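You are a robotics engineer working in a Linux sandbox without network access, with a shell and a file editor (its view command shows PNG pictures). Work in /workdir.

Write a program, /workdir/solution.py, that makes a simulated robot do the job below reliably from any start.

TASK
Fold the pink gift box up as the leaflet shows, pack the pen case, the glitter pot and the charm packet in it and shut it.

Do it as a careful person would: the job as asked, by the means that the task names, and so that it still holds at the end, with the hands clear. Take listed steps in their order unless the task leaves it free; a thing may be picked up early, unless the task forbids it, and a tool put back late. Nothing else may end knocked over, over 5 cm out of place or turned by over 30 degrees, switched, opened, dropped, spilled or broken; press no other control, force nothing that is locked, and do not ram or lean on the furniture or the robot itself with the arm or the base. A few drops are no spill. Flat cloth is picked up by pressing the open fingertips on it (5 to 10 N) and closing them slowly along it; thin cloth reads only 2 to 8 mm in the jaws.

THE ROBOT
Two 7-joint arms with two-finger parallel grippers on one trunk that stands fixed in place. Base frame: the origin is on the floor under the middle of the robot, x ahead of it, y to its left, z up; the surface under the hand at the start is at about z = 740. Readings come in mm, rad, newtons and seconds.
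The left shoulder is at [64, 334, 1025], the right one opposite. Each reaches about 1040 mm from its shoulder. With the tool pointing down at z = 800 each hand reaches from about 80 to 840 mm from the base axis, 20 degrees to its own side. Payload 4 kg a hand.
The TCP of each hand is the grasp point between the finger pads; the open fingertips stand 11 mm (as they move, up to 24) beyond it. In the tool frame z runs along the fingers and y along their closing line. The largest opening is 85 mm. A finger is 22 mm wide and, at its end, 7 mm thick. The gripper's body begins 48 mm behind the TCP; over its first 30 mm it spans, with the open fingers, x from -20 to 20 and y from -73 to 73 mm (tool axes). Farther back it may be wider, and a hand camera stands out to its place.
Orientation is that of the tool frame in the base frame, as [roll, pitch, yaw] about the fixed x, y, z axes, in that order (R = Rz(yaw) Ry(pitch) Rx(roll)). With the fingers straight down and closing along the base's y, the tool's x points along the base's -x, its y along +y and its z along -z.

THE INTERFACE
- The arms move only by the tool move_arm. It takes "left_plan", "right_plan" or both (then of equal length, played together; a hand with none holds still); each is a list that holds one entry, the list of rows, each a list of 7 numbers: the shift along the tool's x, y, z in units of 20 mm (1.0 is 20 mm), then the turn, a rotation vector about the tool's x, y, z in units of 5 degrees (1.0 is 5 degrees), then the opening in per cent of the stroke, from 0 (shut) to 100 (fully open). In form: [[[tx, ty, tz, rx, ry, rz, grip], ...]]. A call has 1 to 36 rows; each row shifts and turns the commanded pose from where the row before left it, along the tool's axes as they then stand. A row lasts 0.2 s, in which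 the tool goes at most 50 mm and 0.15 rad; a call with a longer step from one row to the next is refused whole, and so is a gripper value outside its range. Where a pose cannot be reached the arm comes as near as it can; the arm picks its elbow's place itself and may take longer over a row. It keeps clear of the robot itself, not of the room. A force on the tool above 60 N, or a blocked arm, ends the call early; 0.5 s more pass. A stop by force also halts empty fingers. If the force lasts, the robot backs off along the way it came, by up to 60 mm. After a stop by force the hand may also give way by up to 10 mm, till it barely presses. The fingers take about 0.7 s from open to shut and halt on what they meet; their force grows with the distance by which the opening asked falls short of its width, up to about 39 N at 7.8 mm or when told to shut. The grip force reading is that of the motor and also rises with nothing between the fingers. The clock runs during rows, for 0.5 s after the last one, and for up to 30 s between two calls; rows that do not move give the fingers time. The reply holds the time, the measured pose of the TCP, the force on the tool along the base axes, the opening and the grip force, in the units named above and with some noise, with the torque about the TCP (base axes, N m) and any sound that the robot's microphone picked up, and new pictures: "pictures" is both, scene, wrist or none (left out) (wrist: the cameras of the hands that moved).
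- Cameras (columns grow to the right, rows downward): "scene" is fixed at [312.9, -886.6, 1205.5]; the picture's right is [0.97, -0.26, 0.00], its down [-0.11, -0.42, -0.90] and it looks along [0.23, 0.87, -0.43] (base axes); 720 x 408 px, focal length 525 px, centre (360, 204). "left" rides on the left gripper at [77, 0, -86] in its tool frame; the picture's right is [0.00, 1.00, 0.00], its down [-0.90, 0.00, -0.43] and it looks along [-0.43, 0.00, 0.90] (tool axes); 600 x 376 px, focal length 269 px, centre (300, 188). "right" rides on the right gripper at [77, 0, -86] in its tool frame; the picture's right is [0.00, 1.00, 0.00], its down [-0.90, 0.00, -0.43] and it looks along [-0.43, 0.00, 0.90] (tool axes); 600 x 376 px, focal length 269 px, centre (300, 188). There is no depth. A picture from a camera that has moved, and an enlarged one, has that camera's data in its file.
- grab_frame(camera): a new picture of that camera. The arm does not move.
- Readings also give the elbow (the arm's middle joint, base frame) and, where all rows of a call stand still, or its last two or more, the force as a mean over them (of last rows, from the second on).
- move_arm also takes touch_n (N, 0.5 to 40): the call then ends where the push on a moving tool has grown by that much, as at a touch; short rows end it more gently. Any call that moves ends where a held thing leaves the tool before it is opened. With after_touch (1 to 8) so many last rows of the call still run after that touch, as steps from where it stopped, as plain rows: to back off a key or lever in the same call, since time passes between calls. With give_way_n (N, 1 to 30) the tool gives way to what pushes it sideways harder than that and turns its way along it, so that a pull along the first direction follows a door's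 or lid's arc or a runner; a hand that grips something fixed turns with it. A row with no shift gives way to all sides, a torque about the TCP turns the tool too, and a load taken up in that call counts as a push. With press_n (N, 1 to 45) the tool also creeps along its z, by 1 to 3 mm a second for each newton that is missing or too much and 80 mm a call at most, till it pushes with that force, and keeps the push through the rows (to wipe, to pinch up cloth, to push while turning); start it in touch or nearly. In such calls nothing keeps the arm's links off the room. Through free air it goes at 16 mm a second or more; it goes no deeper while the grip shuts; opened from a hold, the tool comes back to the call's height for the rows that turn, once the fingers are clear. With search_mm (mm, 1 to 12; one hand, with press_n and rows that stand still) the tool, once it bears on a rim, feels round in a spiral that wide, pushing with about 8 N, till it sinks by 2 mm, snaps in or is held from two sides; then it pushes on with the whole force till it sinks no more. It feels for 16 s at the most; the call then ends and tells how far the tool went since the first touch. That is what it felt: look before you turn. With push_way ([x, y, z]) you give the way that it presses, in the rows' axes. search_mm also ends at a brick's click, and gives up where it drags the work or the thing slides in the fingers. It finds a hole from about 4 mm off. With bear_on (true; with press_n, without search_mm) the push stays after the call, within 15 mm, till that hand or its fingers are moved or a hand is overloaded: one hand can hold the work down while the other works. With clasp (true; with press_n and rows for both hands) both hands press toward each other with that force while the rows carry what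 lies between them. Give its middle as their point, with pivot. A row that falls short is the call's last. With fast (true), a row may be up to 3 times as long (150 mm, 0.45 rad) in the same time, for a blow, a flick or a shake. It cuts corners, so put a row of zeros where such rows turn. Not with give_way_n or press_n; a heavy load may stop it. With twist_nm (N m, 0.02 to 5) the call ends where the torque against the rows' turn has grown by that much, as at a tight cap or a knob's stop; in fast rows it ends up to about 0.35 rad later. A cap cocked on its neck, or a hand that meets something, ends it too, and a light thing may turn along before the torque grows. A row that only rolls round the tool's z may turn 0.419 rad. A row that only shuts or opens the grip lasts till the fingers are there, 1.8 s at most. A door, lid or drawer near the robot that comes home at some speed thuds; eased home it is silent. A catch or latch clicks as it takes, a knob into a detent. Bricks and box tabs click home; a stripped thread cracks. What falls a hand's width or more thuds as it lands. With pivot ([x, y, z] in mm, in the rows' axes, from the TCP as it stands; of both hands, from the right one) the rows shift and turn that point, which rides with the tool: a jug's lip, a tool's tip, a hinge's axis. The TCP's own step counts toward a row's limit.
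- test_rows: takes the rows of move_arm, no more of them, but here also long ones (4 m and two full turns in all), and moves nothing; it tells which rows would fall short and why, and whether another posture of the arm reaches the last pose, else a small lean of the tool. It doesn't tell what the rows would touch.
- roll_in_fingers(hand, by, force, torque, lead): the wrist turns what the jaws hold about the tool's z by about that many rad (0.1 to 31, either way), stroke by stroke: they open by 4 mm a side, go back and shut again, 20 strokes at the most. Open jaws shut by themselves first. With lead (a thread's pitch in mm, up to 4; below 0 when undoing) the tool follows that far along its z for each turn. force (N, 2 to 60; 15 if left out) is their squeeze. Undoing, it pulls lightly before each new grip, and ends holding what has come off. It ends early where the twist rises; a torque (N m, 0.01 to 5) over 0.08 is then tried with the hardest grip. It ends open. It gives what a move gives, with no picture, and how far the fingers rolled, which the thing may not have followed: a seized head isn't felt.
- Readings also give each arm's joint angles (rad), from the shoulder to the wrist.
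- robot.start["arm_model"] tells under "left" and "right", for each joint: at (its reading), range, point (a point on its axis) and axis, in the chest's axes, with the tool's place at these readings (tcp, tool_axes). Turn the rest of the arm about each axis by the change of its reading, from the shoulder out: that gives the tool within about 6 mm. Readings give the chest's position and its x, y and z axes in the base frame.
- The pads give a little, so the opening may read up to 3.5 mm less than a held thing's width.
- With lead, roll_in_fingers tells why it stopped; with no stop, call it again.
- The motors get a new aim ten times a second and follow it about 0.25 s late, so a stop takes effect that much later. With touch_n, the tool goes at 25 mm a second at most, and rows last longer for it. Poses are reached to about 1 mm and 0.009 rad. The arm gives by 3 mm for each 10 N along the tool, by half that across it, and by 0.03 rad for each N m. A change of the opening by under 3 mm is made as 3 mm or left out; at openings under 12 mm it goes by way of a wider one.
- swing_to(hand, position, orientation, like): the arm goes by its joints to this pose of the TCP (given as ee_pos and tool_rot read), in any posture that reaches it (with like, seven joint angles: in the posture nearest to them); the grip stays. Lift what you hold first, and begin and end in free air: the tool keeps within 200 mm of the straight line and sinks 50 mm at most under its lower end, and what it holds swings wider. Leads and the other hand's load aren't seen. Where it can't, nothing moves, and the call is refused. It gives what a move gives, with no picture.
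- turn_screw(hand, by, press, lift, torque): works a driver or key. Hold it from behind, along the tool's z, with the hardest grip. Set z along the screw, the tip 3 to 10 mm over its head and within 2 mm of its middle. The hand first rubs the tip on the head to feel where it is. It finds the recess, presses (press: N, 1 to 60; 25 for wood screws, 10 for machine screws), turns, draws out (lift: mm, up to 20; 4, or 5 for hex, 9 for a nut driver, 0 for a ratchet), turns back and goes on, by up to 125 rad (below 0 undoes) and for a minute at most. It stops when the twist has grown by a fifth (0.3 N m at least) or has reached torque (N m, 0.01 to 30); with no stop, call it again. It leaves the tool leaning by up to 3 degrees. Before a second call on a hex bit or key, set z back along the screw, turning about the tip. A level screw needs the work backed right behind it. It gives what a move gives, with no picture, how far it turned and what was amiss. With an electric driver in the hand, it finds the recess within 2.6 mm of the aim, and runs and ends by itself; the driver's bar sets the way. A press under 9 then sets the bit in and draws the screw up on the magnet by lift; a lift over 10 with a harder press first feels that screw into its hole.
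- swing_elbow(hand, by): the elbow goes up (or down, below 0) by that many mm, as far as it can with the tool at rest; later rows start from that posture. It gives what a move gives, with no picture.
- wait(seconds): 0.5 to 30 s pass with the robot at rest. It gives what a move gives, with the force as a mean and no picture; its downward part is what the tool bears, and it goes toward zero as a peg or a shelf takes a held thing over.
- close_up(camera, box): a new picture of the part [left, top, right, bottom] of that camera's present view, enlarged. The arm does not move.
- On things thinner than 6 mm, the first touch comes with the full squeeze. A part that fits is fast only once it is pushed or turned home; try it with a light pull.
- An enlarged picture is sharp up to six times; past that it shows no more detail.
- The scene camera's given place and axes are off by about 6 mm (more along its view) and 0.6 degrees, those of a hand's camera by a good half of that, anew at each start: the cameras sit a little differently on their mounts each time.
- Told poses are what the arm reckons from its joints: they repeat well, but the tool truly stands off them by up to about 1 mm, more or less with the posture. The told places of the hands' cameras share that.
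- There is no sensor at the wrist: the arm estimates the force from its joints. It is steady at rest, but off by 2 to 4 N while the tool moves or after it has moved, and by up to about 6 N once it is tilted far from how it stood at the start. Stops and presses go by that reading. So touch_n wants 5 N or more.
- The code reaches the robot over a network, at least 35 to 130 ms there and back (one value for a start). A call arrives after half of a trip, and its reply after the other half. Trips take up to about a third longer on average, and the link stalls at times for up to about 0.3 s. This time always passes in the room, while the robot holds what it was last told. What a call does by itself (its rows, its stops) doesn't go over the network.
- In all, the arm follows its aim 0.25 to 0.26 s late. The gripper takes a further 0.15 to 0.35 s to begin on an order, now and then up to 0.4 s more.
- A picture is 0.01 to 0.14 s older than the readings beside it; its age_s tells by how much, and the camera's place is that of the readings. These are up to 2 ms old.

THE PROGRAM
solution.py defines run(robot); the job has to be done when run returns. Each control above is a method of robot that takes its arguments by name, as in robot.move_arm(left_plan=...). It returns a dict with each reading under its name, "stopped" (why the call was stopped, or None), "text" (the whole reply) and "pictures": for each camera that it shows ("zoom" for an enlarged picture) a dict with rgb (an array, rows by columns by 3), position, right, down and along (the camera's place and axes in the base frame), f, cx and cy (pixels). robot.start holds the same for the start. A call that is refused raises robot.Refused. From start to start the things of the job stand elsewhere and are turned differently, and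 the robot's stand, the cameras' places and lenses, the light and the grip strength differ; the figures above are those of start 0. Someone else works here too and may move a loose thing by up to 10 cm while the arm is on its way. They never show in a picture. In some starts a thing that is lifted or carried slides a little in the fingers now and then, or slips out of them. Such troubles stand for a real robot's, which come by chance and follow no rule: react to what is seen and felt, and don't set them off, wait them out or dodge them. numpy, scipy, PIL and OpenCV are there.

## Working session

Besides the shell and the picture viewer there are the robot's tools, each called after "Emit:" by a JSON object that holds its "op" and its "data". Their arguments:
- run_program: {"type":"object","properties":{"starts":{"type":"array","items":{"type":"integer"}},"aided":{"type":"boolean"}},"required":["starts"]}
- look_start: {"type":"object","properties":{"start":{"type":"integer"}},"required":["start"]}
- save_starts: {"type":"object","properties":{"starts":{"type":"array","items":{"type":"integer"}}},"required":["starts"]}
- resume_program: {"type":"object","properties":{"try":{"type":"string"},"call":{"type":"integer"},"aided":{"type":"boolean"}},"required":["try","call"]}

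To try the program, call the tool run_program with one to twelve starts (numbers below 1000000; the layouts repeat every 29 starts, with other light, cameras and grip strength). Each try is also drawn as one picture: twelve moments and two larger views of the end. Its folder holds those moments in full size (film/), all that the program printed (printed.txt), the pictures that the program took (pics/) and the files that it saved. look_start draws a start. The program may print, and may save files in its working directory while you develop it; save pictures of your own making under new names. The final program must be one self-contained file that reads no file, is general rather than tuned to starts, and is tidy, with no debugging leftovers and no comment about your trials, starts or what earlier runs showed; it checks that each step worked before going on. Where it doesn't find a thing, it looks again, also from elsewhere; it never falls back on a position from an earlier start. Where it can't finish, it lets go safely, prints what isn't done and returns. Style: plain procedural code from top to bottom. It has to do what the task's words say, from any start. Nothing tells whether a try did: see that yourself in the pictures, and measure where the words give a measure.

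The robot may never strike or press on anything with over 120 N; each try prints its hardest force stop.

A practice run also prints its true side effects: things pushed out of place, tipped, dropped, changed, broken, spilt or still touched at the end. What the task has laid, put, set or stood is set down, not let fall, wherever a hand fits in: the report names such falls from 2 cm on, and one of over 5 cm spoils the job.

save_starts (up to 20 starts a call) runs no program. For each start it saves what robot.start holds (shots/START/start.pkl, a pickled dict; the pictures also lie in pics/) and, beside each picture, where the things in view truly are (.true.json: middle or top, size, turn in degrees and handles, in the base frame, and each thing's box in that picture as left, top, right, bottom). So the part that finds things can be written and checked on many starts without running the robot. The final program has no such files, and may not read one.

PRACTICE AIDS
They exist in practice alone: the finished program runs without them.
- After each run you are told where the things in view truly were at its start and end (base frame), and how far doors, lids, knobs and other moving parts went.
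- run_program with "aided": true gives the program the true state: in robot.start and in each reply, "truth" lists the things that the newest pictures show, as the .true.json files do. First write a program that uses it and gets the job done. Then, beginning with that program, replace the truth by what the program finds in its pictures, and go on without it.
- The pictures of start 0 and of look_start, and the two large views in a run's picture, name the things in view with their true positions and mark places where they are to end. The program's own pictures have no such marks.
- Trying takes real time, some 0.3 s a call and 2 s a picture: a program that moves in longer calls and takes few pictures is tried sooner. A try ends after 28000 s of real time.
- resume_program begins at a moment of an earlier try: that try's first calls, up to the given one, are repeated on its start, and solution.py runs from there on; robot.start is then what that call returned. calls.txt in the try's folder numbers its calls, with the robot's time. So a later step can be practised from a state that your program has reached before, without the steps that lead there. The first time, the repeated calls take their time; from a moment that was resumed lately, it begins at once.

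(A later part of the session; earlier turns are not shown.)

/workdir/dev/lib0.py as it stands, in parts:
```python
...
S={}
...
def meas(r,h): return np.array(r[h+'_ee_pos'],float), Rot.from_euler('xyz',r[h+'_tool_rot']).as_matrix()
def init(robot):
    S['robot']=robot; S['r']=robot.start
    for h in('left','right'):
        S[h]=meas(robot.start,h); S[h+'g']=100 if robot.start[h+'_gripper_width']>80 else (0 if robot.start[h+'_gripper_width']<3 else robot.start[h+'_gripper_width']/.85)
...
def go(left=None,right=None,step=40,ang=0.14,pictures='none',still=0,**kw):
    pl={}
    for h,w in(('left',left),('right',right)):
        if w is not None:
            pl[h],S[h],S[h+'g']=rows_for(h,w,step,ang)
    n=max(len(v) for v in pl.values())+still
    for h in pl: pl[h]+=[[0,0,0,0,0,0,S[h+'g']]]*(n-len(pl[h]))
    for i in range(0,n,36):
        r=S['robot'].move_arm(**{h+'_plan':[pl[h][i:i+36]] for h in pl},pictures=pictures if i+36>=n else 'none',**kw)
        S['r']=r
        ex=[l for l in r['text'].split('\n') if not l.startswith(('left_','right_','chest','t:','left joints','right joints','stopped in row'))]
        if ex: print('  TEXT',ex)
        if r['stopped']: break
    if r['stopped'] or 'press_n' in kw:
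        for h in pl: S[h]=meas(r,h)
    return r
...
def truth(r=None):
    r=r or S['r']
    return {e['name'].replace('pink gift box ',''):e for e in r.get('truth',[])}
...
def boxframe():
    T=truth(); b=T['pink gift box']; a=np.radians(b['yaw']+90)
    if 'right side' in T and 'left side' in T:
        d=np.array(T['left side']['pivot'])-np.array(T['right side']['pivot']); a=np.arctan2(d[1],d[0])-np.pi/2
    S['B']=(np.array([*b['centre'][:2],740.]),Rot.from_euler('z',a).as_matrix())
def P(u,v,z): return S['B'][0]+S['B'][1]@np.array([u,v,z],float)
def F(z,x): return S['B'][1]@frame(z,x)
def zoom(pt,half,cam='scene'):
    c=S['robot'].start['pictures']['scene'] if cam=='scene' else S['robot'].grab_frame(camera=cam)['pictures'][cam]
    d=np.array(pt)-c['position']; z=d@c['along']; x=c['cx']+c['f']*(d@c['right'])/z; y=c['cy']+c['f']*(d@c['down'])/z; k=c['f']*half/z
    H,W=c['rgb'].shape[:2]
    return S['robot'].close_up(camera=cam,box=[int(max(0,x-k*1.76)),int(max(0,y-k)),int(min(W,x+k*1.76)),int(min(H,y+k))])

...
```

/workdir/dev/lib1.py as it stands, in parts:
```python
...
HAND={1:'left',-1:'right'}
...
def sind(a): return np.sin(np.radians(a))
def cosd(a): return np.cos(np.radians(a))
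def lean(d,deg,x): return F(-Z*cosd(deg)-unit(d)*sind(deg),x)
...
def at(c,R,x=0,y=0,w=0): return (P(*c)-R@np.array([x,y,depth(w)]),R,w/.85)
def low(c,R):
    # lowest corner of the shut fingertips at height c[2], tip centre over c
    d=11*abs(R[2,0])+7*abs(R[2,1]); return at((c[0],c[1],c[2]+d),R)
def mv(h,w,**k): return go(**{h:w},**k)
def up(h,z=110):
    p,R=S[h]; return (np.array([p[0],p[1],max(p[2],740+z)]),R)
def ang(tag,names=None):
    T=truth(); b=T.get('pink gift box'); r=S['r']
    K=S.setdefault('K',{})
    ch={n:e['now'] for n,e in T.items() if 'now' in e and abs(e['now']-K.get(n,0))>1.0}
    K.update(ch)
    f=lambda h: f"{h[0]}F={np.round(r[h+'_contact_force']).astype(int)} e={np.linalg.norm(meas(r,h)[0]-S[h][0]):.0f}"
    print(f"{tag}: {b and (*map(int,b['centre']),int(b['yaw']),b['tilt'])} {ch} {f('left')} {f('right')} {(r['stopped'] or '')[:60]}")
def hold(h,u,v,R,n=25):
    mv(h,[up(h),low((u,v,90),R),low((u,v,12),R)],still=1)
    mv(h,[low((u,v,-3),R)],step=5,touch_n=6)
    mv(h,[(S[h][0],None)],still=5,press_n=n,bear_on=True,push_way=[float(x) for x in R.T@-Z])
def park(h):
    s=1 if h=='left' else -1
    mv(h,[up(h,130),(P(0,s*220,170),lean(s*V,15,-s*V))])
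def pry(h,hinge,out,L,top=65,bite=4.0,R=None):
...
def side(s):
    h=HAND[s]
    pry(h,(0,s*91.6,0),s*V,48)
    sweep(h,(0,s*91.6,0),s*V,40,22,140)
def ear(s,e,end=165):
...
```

View /workdir/runs/006_start12/film.png

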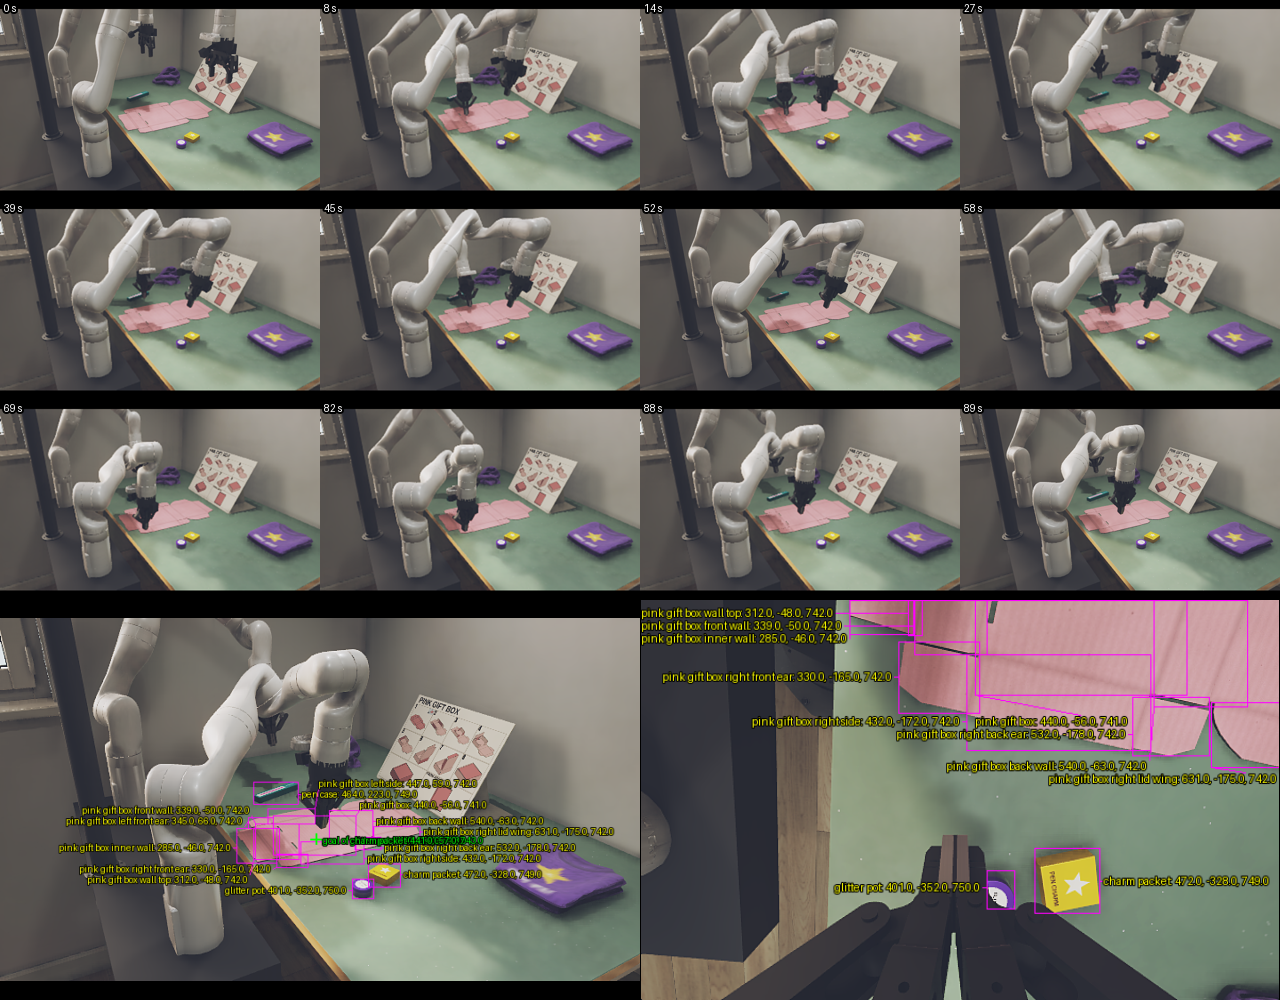

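```bash
cd /workdir; cat >> dev/lib1.py <<'E'
from scipy.optimize import least_squares
def fk(h,q):
    st=S['robot'].start; m=st['arm_model'][h]; p=np.array(m['tcp']); R=np.array(m['tool_axes']).T
    Ts=Rot.from_rotvec(np.array(m['axis'])*(np.array(q)-m['at'])[:,None]).as_matrix()
    for T,c in zip(Ts[::-1],m['point'][::-1]):
        p=c+T@(p-c); R=T@R
    C=np.array(st['chest axes']).T
    return st['chest position']+C@p, C@R
def posture(h,p,R):
    lim=np.array(S['robot'].start['arm_model'][h]['range']); mid=lim.mean(1); half=(lim[:,1]-lim[:,0])/2
    def res(q):
        a,A=fk(h,q)
        return np.r_[(a-p)/10,Rot.from_matrix(A@R.T).as_rotvec()*30,0.3*q[2],0.3*((q-mid)/half)**6]
    best=min((least_squares(res,[0.6,0.4,0,1.5,0,1.2,j],bounds=(lim[:,0],lim[:,1]),max_nfev=40) for j in (-2,2)),key=lambda s:s.cost)
    return best.x, np.linalg.norm(best.fun[:6])*10
def swing(h,p,R):
    q,e=posture(h,p,R)
    if e>3: print('POSTURE',h,e,np.round(q,2).tolist())
    r=S['robot'].swing_to(hand=h,position=[float(x) for x in p],orientation=[float(x) for x in Rot.from_matrix(R).as_euler('xyz')],like=[float(x) for x in q])
    S['r']=r; S[h]=(np.array(p),R)
    if np.linalg.norm(meas(r,h)[0]-p)>3: print('SWING',r['text'])
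E
python3 - <<'E'
s=open('/workdir/dev/lib0.py').read()
s=s.replace("'stopped in row'))]","'stopped in row','stops so far'))]").replace("        if ex: print('  TEXT',ex)\n","        if ex: print('  TEXT',ex)\n        if 'out of reach' in r['text']: print(np.round(r['left_joint angles'],2).tolist(),np.round(r['right_joint angles'],2).tolist()); raise SystemExit\n")
open('/workdir/dev/lib0.py','w').write(s)
E
cat > dev/t.py <<'E'
import pickle,time
class R_: pass
rb=R_(); rb.start=pickle.load(open('/workdir/shots/12/start.pkl','rb')); init(rb)
for h in ('left','right'): print(fk(h,rb.start[h+'_joint angles'])[0],rb.start[h+'_ee_pos'],rb.start[h+'_joint angles'])
for cx,cy in ((440,-160),(440,100),(520,-160)):
    S['B']=(np.array([cx,cy,740.]),np.eye(3)); print(cx,cy)
    for n,h,c,R in (('holdL','left',(0,15,3),lean(V,30,-V)),('holdR','right',(0,-15,3),lean(-V,30,V)),('pryL','left',(0,150,0),lean(V,0,-V)),('pryR','right',(0,-150,0),lean(V,0,V)),('swR','right',(0,-150,0),lean(-V,25,V)),('swL','left',(0,150,0),lean(V,25,-V)),
        ('frontR','right',(-180,0,0),lean(-U,25,U)),('frontL','left',(-180,0,0),lean(-U,25,U)),('rollR','right',(-90,0,50),lean(-U,50,V)),('rollL','left',(-90,0,50),lean(-U,50,-V)),
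        ('holdbL','left',(40,15,3),lean(V+U,25,-V)),('holdbR','right',(40,-15,3),lean(U-V,25,V)),('flapR','right',(310,-40,0),lean(-V,20,-U)),('flapR2','right',(310,-40,0),lean(-V,20,U)),('flapL','left',(310,40,0),lean(V,20,U))):
        t=time.time(); q,e=posture(h,at(c,R)[0],R); print(' ',n,np.round(q,2).tolist(),round(e,1),round(time.time()-t,2))
E
cat dev/lib0.py dev/lib1.py dev/t.py > /tmp/t.py; python3 /tmp/t.py
```

```text
[ 454.3   68.3 1045.8] [453.9, 68.1, 1045.9] [0.344, 0.431, -0.377, 1.34, 0.155, 1.4, 2.426]
[ 521.9 -412.8 1039.8] [521.8, -413.8, 1040.4] [0.449, 0.527, 1.052, 1.408, -0.454, 1.463, -2.55]
440 -160
  holdL [0.68, 0.87, -0.01, 1.71, -1.09, 0.45, 1.87] 0.0 0.15
  holdR [-0.15, 0.76, -0.16, 2.09, -0.95, 0.51, 2.49] 0.0 0.12
  pryL [0.73, 0.82, -0.0, 1.62, 0.0, 0.7, 0.84] 0.0 0.1
  pryR [0.05, 0.65, -0.0, 2.08, 0.0, 0.42, 1.52] 0.0 0.1
  swR [-0.41, 0.75, -0.14, 2.02, -0.6, 0.59, 2.41] 0.0 0.09
  swL [0.47, 0.77, -0.02, 1.92, -1.04, 0.44, 2.04] 0.0 0.11
  frontR [0.43, 1.34, -1.42, 2.53, 1.55, 1.71, -2.96] 37.5 0.12
  frontL [1.46, 0.85, 0.02, 1.69, 0.71, 0.67, -2.03] 0.0 0.1
  rollR [0.64, 1.37, -1.18, 2.53, 1.64, 2.04, -1.65] 42.4 0.11
  rollL [1.5, 0.93, -0.0, 1.7, 1.23, 0.94, -0.92] 0.0 0.11
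  holdbL [0.62, 1.1, -0.0, 1.03, -0.48, 1.13, 1.13] 0.0 0.1
  holdbR [0.1, 0.89, -0.0, 1.58, -0.4, 1.0, 1.69] 0.0 0.1
  flapR [0.12, 1.24, 0.35, 0.72, -0.71, 1.29, -2.91] 0.1 0.09
  flapR2 [0.02, 1.23, -0.0, 0.71, -0.37, 1.22, 0.11] 0.0 0.1
  flapL [0.46, 1.52, 0.44, 0.03, -0.76, 1.39, -0.43] 23.2 0.09
440 100
  holdL [0.11, 0.75, -0.02, 2.08, 1.97, -0.56, -0.61] 0.0 0.12
  holdR [0.56, 0.82, -0.02, 1.84, -1.2, 0.45, 2.09] 0.0 0.12
  pryL [0.2, 0.65, -0.0, 2.05, 0.0, 0.44, 1.37] 0.0 0.11
  pryR [0.63, 0.76, -0.0, 1.76, 0.0, 0.62, 0.94] 0.0 0.1
  swR [0.32, 0.75, -0.04, 2.01, -1.05, 0.44, 2.2] 0.0 0.11
  swL [-0.25, 0.74, -0.13, 2.07, -0.73, 0.53, 2.4] 0.0 0.09
  frontR [1.46, 0.78, 0.04, 1.91, 0.84, 0.56, -2.18] 0.0 0.11
  frontL [0.95, 0.74, -0.5, 2.53, -1.36, -0.77, 0.02] 0.9 0.11
  rollR [1.49, 0.86, -0.0, 1.91, 1.35, 0.9, -1.1] 0.0 0.12
  rollL [0.85, 1.06, -0.81, 2.53, 1.75, 1.59, -1.69] 2.3 0.11
  holdbL [0.22, 0.9, -0.0, 1.54, -0.44, 0.99, 1.6] 0.0 0.09
  holdbR [0.54, 1.03, -0.0, 1.21, -0.49, 1.07, 1.25] 0.0 0.09
  flapR [0.38, 1.51, 0.11, 0.05, -0.44, 1.44, 2.78] 6.1 0.12
  flapR2 [0.38, 1.51, 0.15, 0.05, -0.47, 1.44, -0.36] 6.1 0.14
  flapL [0.11, 1.24, -0.0, 0.67, -0.37, 1.21, 0.02] 0.0 0.11
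520 -160
  holdL [0.59, 0.96, -0.0, 1.45, -0.84, 0.59, 1.67] 0.0 0.12
  holdR [-0.07, 0.83, -0.06, 1.81, -0.82, 0.69, 2.29] 0.0 0.09
  pryL [0.63, 0.92, 0.0, 1.37, 0.0, 0.86, 0.94] 0.0 0.1
  pryR [0.04, 0.74, -0.0, 1.8, 0.0, 0.59, 1.53] 0.0 0.1
  swR [-0.3, 0.83, -0.06, 1.76, -0.56, 0.75, 2.28] 0.0 0.11
  swL [0.4, 0.86, -0.01, 1.66, -0.78, 0.58, 1.82] 0.0 0.09
  frontR [0.1, 1.24, -1.31, 2.53, 1.79, 1.53, -2.64] 10.2 0.11
  frontL [1.3, 0.87, 0.01, 1.63, 0.73, 0.64, -1.89] 0.0 0.1
  rollR [0.24, 1.36, -1.21, 2.53, 2.01, 2.02, -1.21] 21.4 0.11
  rollL [1.34, 0.94, 0.0, 1.65, 1.33, 0.88, -0.85] 0.0 0.1
  holdbL [0.56, 1.31, -0.01, 0.55, -0.43, 1.4, 1.06] 0.0 0.09
  holdbR [0.09, 1.02, -0.0, 1.23, -0.35, 1.2, 1.61] 0.0 0.1
  flapR [0.01, 1.55, -1.72, 0.07, 1.38, 1.51, 3.05] 25.1 0.08
  flapR2 [0.03, 1.51, 0.48, 0.03, -0.83, 1.53, -0.02] 24.7 0.09
  flapL [0.44, 1.53, 1.35, 0.03, -1.67, 1.29, -0.4] 74.2 0.1
```

```bash
cd /workdir; cat > dev/e4.py <<'E'
def run(robot):
    init(robot); boxframe()
    for s in (1,-1): swing(HAND[s],P(0,s*220,220),lean(s*V,15,-s*V))
    go(left=[(*S['left'],0)],right=[(*S['right'],0)],pictures='both',still=4)
    for s in (-1,1):
        o=HAND[-s]
        hold(o,0,-s*15,lean(-s*V,25,s*V)); boxframe(); ang('hold')
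        side(s)
        park(HAND[s]); park(o)
    go(left=[S['left']],right=[S['right']],pictures='both')
    for s in (-1,1):
        o=HAND[-s]
        hold(o,0,-s*35,lean(-s*V,25,s*V)); boxframe(); ang('hold')
        ear(s,-1,145); ear(s,1,160)
        park(HAND[s]); park(o)
    go(left=[S['left']],right=[S['right']],pictures='both'); ang('end'); zoom(P(0,0,20),110)
E
cat dev/lib0.py dev/lib1.py dev/e4.py > solution.py
```

```text
(no output)
```

Emit:
{"op": "run_program", "data": {"starts": [12], "aided": true}}

```text
start 12: the program ran to its end; ended at 130 s after 50 calls; force stops 0; side effects: none; picture: runs/007_start12/film.png
truly, at the start (base frame, mm): pink gift box middle [439.0, -52.0, 741.0], turned -94.0 degrees; pen case middle [464.0, 223.0, 749.0], turned -73.0 degrees; pink gift box inside top [441.0, -52.0, 743.0], turned -94.0 degrees; glitter pot middle [401.0, -352.0, 750.0], turned -89.0 degrees; charm packet middle [472.0, -328.0, 749.0], turned -71.0 degrees; pink gift box left side middle [448.0, 63.0, 741.0], turned to 0.0 degrees (shut 90.0, open 0.0); pink gift box left back ear middle [547.0, 56.0, 741.0], turned to 0.0 degrees (shut 90.0, open 0.0); pink gift box left front ear middle [345.0, 70.0, 741.0], turned to -0.0 degrees (shut 90.0, open 0.0); pink gift box back wall middle [540.0, -60.0, 741.0], turned to -0.0 degrees (shut 90.0, open 0.0); pink gift box front wall middle [339.0, -45.0, 741.0], turned to -0.0 degrees (shut 90.0, open 0.0); pink gift box wall top middle [311.0, -43.0, 741.0], turned to -0.0 degrees (shut 90.0, open 0.0); pink gift box left lid wing middle [646.0, 38.0, 741.0], turned to 0.0 degrees (shut 90.0, open 0.0); pink gift box inner wall middle [284.0, -41.0, 741.0],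 turned to 0.0 degrees (shut 90.0, open 0.0); pink gift box lid middle [635.0, -67.0, 741.0], turned to 0.0 degrees (shut 90.0, open 0.0); pink gift box right back ear middle [531.0, -175.0, 741.0], turned to 0.0 degrees (shut 90.0, open 0.0); pink gift box right side middle [431.0, -168.0, 741.0], turned to 0.0 degrees (shut 90.0, open 0.0)
truly, at the end (base frame, mm): pink gift box middle [441.0, -54.0, 741.0], turned -94.0 degrees; pen case middle [464.0, 223.0, 749.0], turned -73.0 degrees; pink gift box inside top [443.0, -54.0, 743.0], turned -94.0 degrees; glitter pot middle [401.0, -352.0, 750.0], turned -89.0 degrees; charm packet middle [472.0, -328.0, 749.0], turned -71.0 degrees; pink gift box left side middle [449.0, 52.0, 760.0], turned to 50.5 degrees (shut 90.0, open 0.0); pink gift box right side middle [433.0, -169.0, 742.0], turned to 0.1 degrees (shut 90.0, open 0.0); pink gift box left back ear middle [520.0, 26.0, 777.0], turned to 91.4 degrees (shut 90.0, open 0.0); pink gift box left front ear middle [374.0, 35.0, 779.0], turned to 89.6 degrees (shut 90.0, open 0.0); pink gift box right back ear middle [533.0, -177.0, 742.0], turned to 0.1 degrees (shut 90.0, open 0.0); pink gift box right front ear middle [330.0, -162.0, 742.0], turned to 0.0 degrees (shut 90.0, open 0.0); pink gift box right lid wing middle [632.0, -174.0, 742.0], turned to 0.0 degrees (shut 90.0, open 0.0); pink gift box left lid wing middle [647.0, 36.0, 742.0], turned to 0.0 degrees (shut 90.0, open 0.0); pink gift box front wall middle [340.0, -47.0, 742.0], turned to 0.0 degrees (shut 90.0, open 0.0); pink gift box back wall middle [542.0, -61.0, 742.0], turned to 0.0 degrees (shut 90.0, open 0.0); pink gift box wall top middle [313.0, -45.0, 742.0], turned to -0.0 degrees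 (shut 90.0, open 0.0)
truly, parts that move: pink gift box left side turns from 90 (shut) to 0 (open) degrees: 0 at the start, 0 to 141.6 on the way, 50.5 at the end; pink gift box left back ear turns from 90 (shut) to 0 (open) degrees: 0 at the start, -13 to 172 on the way, 91.4 at the end; pink gift box left front ear turns from 90 (shut) to 0 (open) degrees: -0 at the start, -13 to 172 on the way, 89.6 at the end; pink gift box back wall turns from 90 (shut) to 0 (open) degrees: -0 at the start, -0 to 0.1 on the way, 0 at the end; pink gift box front wall turns from 90 (shut) to 0 (open) degrees: -0 at the start, -0 to -0 on the way, 0 at the end; pink gift box wall top turns from 90 (shut) to 0 (open) degrees: -0 at the start, -0 to -0 on the way, -0 at the end; pink gift box left lid wing turns from 90 (shut) to 0 (open) degrees: 0 at the start, 0 to 0 on the way, 0 at the end; pink gift box inner wall turns from 90 (shut) to 0 (open) degrees: 0 at the start, 0 to 0 on the way, -0 at the end
hold: (439, -52, 741, -94, 0) {} lF=[-2  5 25] e=0 rF=[ 0 -1  1] e=1 
bite: (439, -52, 741, -94, 0) {} lF=[-2  5 25] e=0 rF=[-1 -8  1] e=5 
pry: (439, -52, 741, -94, 0) {} lF=[-1  5 25] e=0 rF=[ 0 -2  1] e=1 
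rel: (439, -52, 741, -94, 0) {} lF=[-1  5 25] e=0 rF=[ 1 -1  1] e=1 
swept: (439, -53, 741, -94, 0) {} lF=[-1  5 25] e=0 rF=[ 0 -3  1] e=2 
rel: (439, -53, 741, -94, 0) {} lF=[-1  5 25] e=0 rF=[ 0 -1  0] e=2 
hold: (439, -53, 741, -94, 0) {} lF=[2 0 0] e=11 rF=[-5 -4 24] e=0 
bite: (439, -53, 741, -94, 0) {} lF=[-2 15 24] e=6 rF=[-5 -4 25] e=0 
pry: (440, -54, 741, -94, 0) {'left side': 45.1} lF=[-2 20 14] e=14 rF=[-5 -7 26] e=1 
rel: (440, -54, 741, -94, 0) {'left side': 18.2} lF=[1 0 1] e=11 rF=[-5 -6 25] e=2 
swept: (440, -54, 741, -94, 0) {'left side': 141.6, 'left back ear': -13.0, 'left front ear': -13.0} lF=[-1 13  9] e=10 rF=[-5 -6 24] e=1 
rel: (440, -54, 741, -94, 0) {'left side': 71.9, 'left front ear': -2.1, 'left back ear': -2.1} lF=[1 0 0] e=11 rF=[-5 -6 24] e=1 
hold: (440, -54, 741, -94, 0) {} lF=[-2  2 25] e=0 rF=[-1 -1  1] e=10 
ear(-1, -1): (440, -54, 741, -94, 0) {} lF=[-2  2 25] e=0 rF=[-1  0  0] e=10 
rel: (440, -54, 741, -94, 0) {} lF=[-2  2 25] e=0 rF=[-1 -1 -1] e=9 
ear(-1, 1): (441, -54, 741, -94, 0) {} lF=[-2  2 25] e=0 rF=[-1  1  0] e=11 
rel: (441, -54, 741, -94, 0) {} lF=[-2  2 25] e=0 rF=[0 0 0] e=11 
hold: (441, -54, 741, -94, 0) {} lF=[1 2 0] e=12 rF=[-5 -3 24] e=0 
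ear(1, -1): (441, -54, 741, -94, 0) {'left front ear': 172.0, 'left side': 56.8} lF=[-3 -3  2] e=11 rF=[-5 -3 24] e=0 
rel: (441, -54, 741, -94, 0) {'left front ear': 89.6} lF=[ 1  1 -2] e=12 rF=[-5 -2 24] e=0 
ear(1, 1): (441, -54, 741, -94, 0) {'left back ear': 172.0, 'left side': 23.4} lF=[ 4 -2  4] e=10 rF=[-5 -3 24] e=0 
rel: (441, -54, 741, -94, 0) {'left back ear': 91.5, 'left side': 50.5} lF=[ 0 -1  0] e=12 rF=[-5 -2 24] e=0 
end: (441, -54, 741, -94, 0) {} lF=[2 0 1] e=12 rF=[0 0 2] e=11
```

```bash
cd /workdir
python3 - <<'E'
s=open('/workdir/dev/lib1.py').read()
a=s.index('def hold'); b=s.index('def park')
s=s[:a]+'''def hold(h,u,v,R,d=10):
    mv(h,[up(h),low((u,v,90),R),low((u,v,12),R)],still=1)
    mv(h,[low((u,v,3),R),(low((u,v,3),R)[0]+d*R[:,2],R)],step=4,still=1)
'''+s[b:]
s=s.replace("    mv(h,[up(h,130),(P(0","    p,R=S[h]\n    mv(h,[(p-15*R[:,2],R),(p-15*R[:,2]+[0,0,100],R),(P(0")
open('/workdir/dev/lib1.py','w').write(s)
E
cat > dev/e5.py <<'E'
def run(robot):
    init(robot); boxframe()
    for s in (1,-1): swing(HAND[s],P(0,s*220,220),lean(s*V,15,-s*V))
    go(left=[(*S['left'],0)],right=[(*S['right'],0)],pictures='both',still=4)
    print(list(truth()))
    hold('left',0,15,lean(V,25,-V)); ang('hold')
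    h='right'; out=-V; hinge=np.array([0,-91.6,0]); L=48
    for R,x,y,bite,z,name in ((F(-Z,V),11,0,4,0,'x4'),(F(-Z,V),11,0,6,0,'x6'),(F(-Z,U),0,-7,4,0,'y4'),(F(-Z,U),0,-7,4,1.5,'y4h'),(F(-Z,U),0,-7,2,0,'y2')):
        mv(h,[at(hinge+out*(L+6)+Z*40,R,x,y),at(hinge+out*(L+6)+Z*8,R,x,y)],still=1)
        mv(h,[at(hinge+out*(L+6)+Z*z,R,x,y),at(hinge+out*(L-bite)+Z*z,R,x,y)],step=4,still=1)
        o=[(np.round((meas(S['r'],h)[0]-S[h][0]),1).tolist(),S['r']['right_contact_force'])]
        for a in (3,6,9,11):
            mv(h,[at(hinge+Z*z+(L-bite)*(out*cosd(a)+Z*sind(a)),R,x,y)]); o.append((truth().get('right side',{}).get('now'),S['r']['right_contact_force'][1:]))
        print(name,o)
        if name=='x4': zoom(P(0,-140,10),30)
        mv(h,[at(hinge+out*(L+6)+Z*10,R,x,y)]); ang('rel')
E
cat dev/lib0.py dev/lib1.py dev/e5.py > solution.py
```

```text
(no output)
```

Emit:
{"op": "run_program", "data": {"starts": [12], "aided": true}}

```text
start 12: the program ran to its end; ended at 61 s after 41 calls; force stops 0; side effects: order box is still touched; picture: runs/008_start12/film.png
truly, at the start (base frame, mm): pink gift box middle [439.0, -52.0, 741.0], turned -94.0 degrees; pen case middle [464.0, 223.0, 749.0], turned -73.0 degrees; pink gift box inside top [441.0, -52.0, 743.0], turned -94.0 degrees; glitter pot middle [401.0, -352.0, 750.0], turned -89.0 degrees; charm packet middle [472.0, -328.0, 749.0], turned -71.0 degrees; pink gift box left side middle [448.0, 63.0, 741.0], turned to 0.0 degrees (shut 90.0, open 0.0); pink gift box left back ear middle [547.0, 56.0, 741.0], turned to 0.0 degrees (shut 90.0, open 0.0); pink gift box left front ear middle [345.0, 70.0, 741.0], turned to -0.0 degrees (shut 90.0, open 0.0); pink gift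 box back wall middle [540.0, -60.0, 741.0], turned to -0.0 degrees (shut 90.0, open 0.0); pink gift box front wall middle [339.0, -45.0, 741.0], turned to -0.0 degrees (shut 90.0, open 0.0); pink gift box wall top middle [311.0, -43.0, 741.0], turned to -0.0 degrees (shut 90.0, open 0.0); pink gift box left lid wing middle [646.0, 38.0, 741.0], turned to 0.0 degrees (shut 90.0, open 0.0); pink gift box inner wall middle [284.0, -41.0, 741.0], turned to 0.0 degrees (shut 90.0, open 0.0); pink gift box lid middle [635.0, -67.0, 741.0], turned to 0.0 degrees (shut 90.0, open 0.0); pink gift box right back ear middle [531.0, -175.0, 741.0], turned to 0.0 degrees (shut 90.0, open 0.0); pink gift box right side middle [431.0, -168.0, 741.0], turned to 0.0 degrees (shut 90.0, open 0.0)
truly, at the end (base frame, mm): pink gift box middle [440.0, -54.0, 741.0], turned -94.0 degrees; pen case middle [464.0, 223.0, 749.0], turned -73.0 degrees; pink gift box inside top [442.0, -54.0, 743.0], turned -94.0 degrees; glitter pot middle [401.0, -352.0, 750.0], turned -89.0 degrees; charm packet middle [472.0, -328.0, 749.0], turned -71.0 degrees; pink gift box right side middle [431.0, -170.0, 741.0], turned to 0.0 degrees (shut 90.0, open 0.0); pink gift box left side middle [449.0, 61.0, 741.0], turned to 0.0 degrees (shut 90.0, open 0.0); pink gift box back wall middle [541.0, -62.0, 741.0], turned to 0.0 degrees (shut 90.0, open 0.0); pink gift box front wall middle [340.0, -47.0, 741.0], turned to 0.0 degrees (shut 90.0, open 0.0); pink gift box right front ear middle [329.0, -162.0, 742.0], turned to 0.0 degrees (shut 90.0, open 0.0); pink gift box right back ear middle [531.0, -177.0, 742.0], turned to 0.1 degrees (shut 90.0, open 0.0); pink gift box wall top middle [312.0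, -45.0, 742.0], turned to -0.0 degrees (shut 90.0, open 0.0); pink gift box left back ear middle [549.0, 53.0, 742.0], turned to 0.0 degrees (shut 90.0, open 0.0); pink gift box left front ear middle [346.0, 69.0, 742.0], turned to 0.0 degrees (shut 90.0, open 0.0); pink gift box inner wall middle [285.0, -43.0, 742.0], turned to -0.0 degrees (shut 90.0, open 0.0); pink gift box lid middle [636.0, -69.0, 742.0], turned to -0.0 degrees (shut 90.0, open 0.0)
truly, parts that move: pink gift box left side turns from 90 (shut) to 0 (open) degrees: 0 at the start, 0 to 0 on the way, 0 at the end; pink gift box left back ear turns from 90 (shut) to 0 (open) degrees: 0 at the start, 0 to 0 on the way, 0 at the end; pink gift box left front ear turns from 90 (shut) to 0 (open) degrees: -0 at the start, -0 to -0 on the way, 0 at the end; pink gift box back wall turns from 90 (shut) to 0 (open) degrees: -0 at the start, -0 to -0 on the way, 0 at the end; pink gift box front wall turns from 90 (shut) to 0 (open) degrees: -0 at the start, -0 to -0 on the way, 0 at the end; pink gift box wall top turns from 90 (shut) to 0 (open) degrees: -0 at the start, -0 to -0 on the way, -0 at the end; pink gift box left lid wing turns from 90 (shut) to 0 (open) degrees: 0 at the start, 0 to 0 on the way, 0 at the end; pink gift box inner wall turns from 90 (shut) to 0 (open) degrees: 0 at the start, 0 to 0 on the way, -0 at the end
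['pink gift box', 'pen case', 'inside', 'glitter pot', 'charm packet', 'left side', 'right side', 'left back ear', 'right back ear', 'right front ear', 'left front ear', 'left lid wing', 'right lid wing', 'front wall', 'back wall', 'wall top']
hold: (440, -54, 741, -94, 0) {} lF=[ 0  7 20] e=9 rF=[0 0 1] e=1 
x4 [([-0.6, -5.8, 0.2], [-0.4, -11.2, 2.3]), (1.4, [-10.4, -0.4]), (4.0, [-10.4, -0.3]), (6.2, [-11.2, -1.7]), (8.2, [-11.9, -2.1])]
rel: (440, -54, 741, -94, 0) {} lF=[ 0  7 20] e=9 rF=[0 0 0] e=1 
x6 [([-0.5, -7.8, 0.3], [0.3, -14.2, 3.6]), (1.1, [-13.7, 0.0]), (3.3, [-13.3, -0.4]), (5.7, [-13.8, -1.1]), (7.8, [-13.8, -0.2])]
rel: (440, -54, 741, -94, 0) {} lF=[ 1  7 20] e=9 rF=[ 0  0 -1] e=1 
y4 [([-1.0, -4.4, 0.2], [-1.9, -7.8, 2.6]), (1.3, [-6.6, 0.4]), (3.8, [-7.3, -0.9]), (6.6, [-7.0, -1.1]), (8.2, [-7.6, -0.8])]
rel: (440, -54, 741, -94, 0) {} lF=[ 1  7 20] e=9 rF=[0 0 1] e=1 
y4h [([0.3, -0.2, 1.1], [-1.6, -1.3, 2.2]), (0.0, [-0.7, -1.2]), (0.0, [-1.2, -2.3]), (0.0, [0.0, -0.5]), (0.0, [-1.2, -0.3])]
rel: (440, -54, 741, -94, 0) {} lF=[ 1  6 20] e=9 rF=[0 0 0] e=1 
y2 [([-0.8, -2.8, 0.2], [-1.4, -5.4, 1.8]), (1.5, [-5.6, -0.4]), (4.1, [-5.3, -1.3]), (6.9, [-5.2, -1.4]), (8.9, [-5.6, -1.4])]
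rel: (440, -54, 741, -94, 0) {} lF=[ 1  6 20] e=9 rF=[0 0 0] e=1
```

```bash
cd /workdir; cat > dev/e5.py <<'E'
def run(robot):
    init(robot); boxframe()
    rng=np.random.default_rng(int(abs(robot.start['pictures']['scene']['position'][0])*1000))
    for s in (1,-1): swing(HAND[s],P(0,s*220,220),lean(s*V,15,-s*V))
    go(left=[(*S['left'],0)],right=[(*S['right'],0)],still=4)
    for s in (-1,1):
      for u,hv,L in((0,91.6,48),(205,86.7,40)):
        o=HAND[-s]; h=HAND[s]
        hold(o,u,-s*15,lean(-s*V,25,s*V)); 
        S['r']=robot.grab_frame(camera=o); S['r']=robot.wait(seconds=.5)
        c0=S['B'][0]; boxframe()
        out=s*V; hinge=np.array([u,s*hv,0])
        kind=rng.choice(['x','y']); bite=rng.choice([2,3.5,5.5]); z=rng.choice([-1,-3]); n=rng.choice([4,10])
        R,x,y=(F(-Z,-out),11,0) if kind=='x' else (F(-Z,U),0,7*s)
        mv(h,[up(h),at(hinge+out*(L+5)+Z*60,R,x,y),at(hinge+out*(L+5)+Z*8,R,x,y)],still=1)
        mv(h,[at(hinge+out*(L+5)+Z*z,R,x,y),at(hinge+out*(L-bite)+Z*z,R,x,y)],step=4,still=1)
        F0=S['r'][h+'_contact_force']
        mv(h,[at(hinge+Z*z*.5+(L-bite)*(out*cosd(a)+Z*sind(a)),R,x,y) for a in np.linspace(0,50,n+1)[1:]],pictures='wrist')
        nm=HAND[s]+(' side' if u==0 else ' lid wing')
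        print('RES',nm,kind,bite,z,n,F0,truth().get(nm,{}).get('now'),S['r'][h+'_contact_force'])
        mv(h,[at(hinge+out*(L+10)+Z*40,R,x,y),at(hinge+out*(L+10)+Z*100,R,x,y)]); 
        p,R=S[o]; mv(o,[(p-15*R[:,2],R),(p-15*R[:,2]+[0,0,80],R)])
      park(h); park(o)
E
cat dev/lib0.py dev/lib1.py dev/e5.py > solution.py
```

```text
(no output)
```

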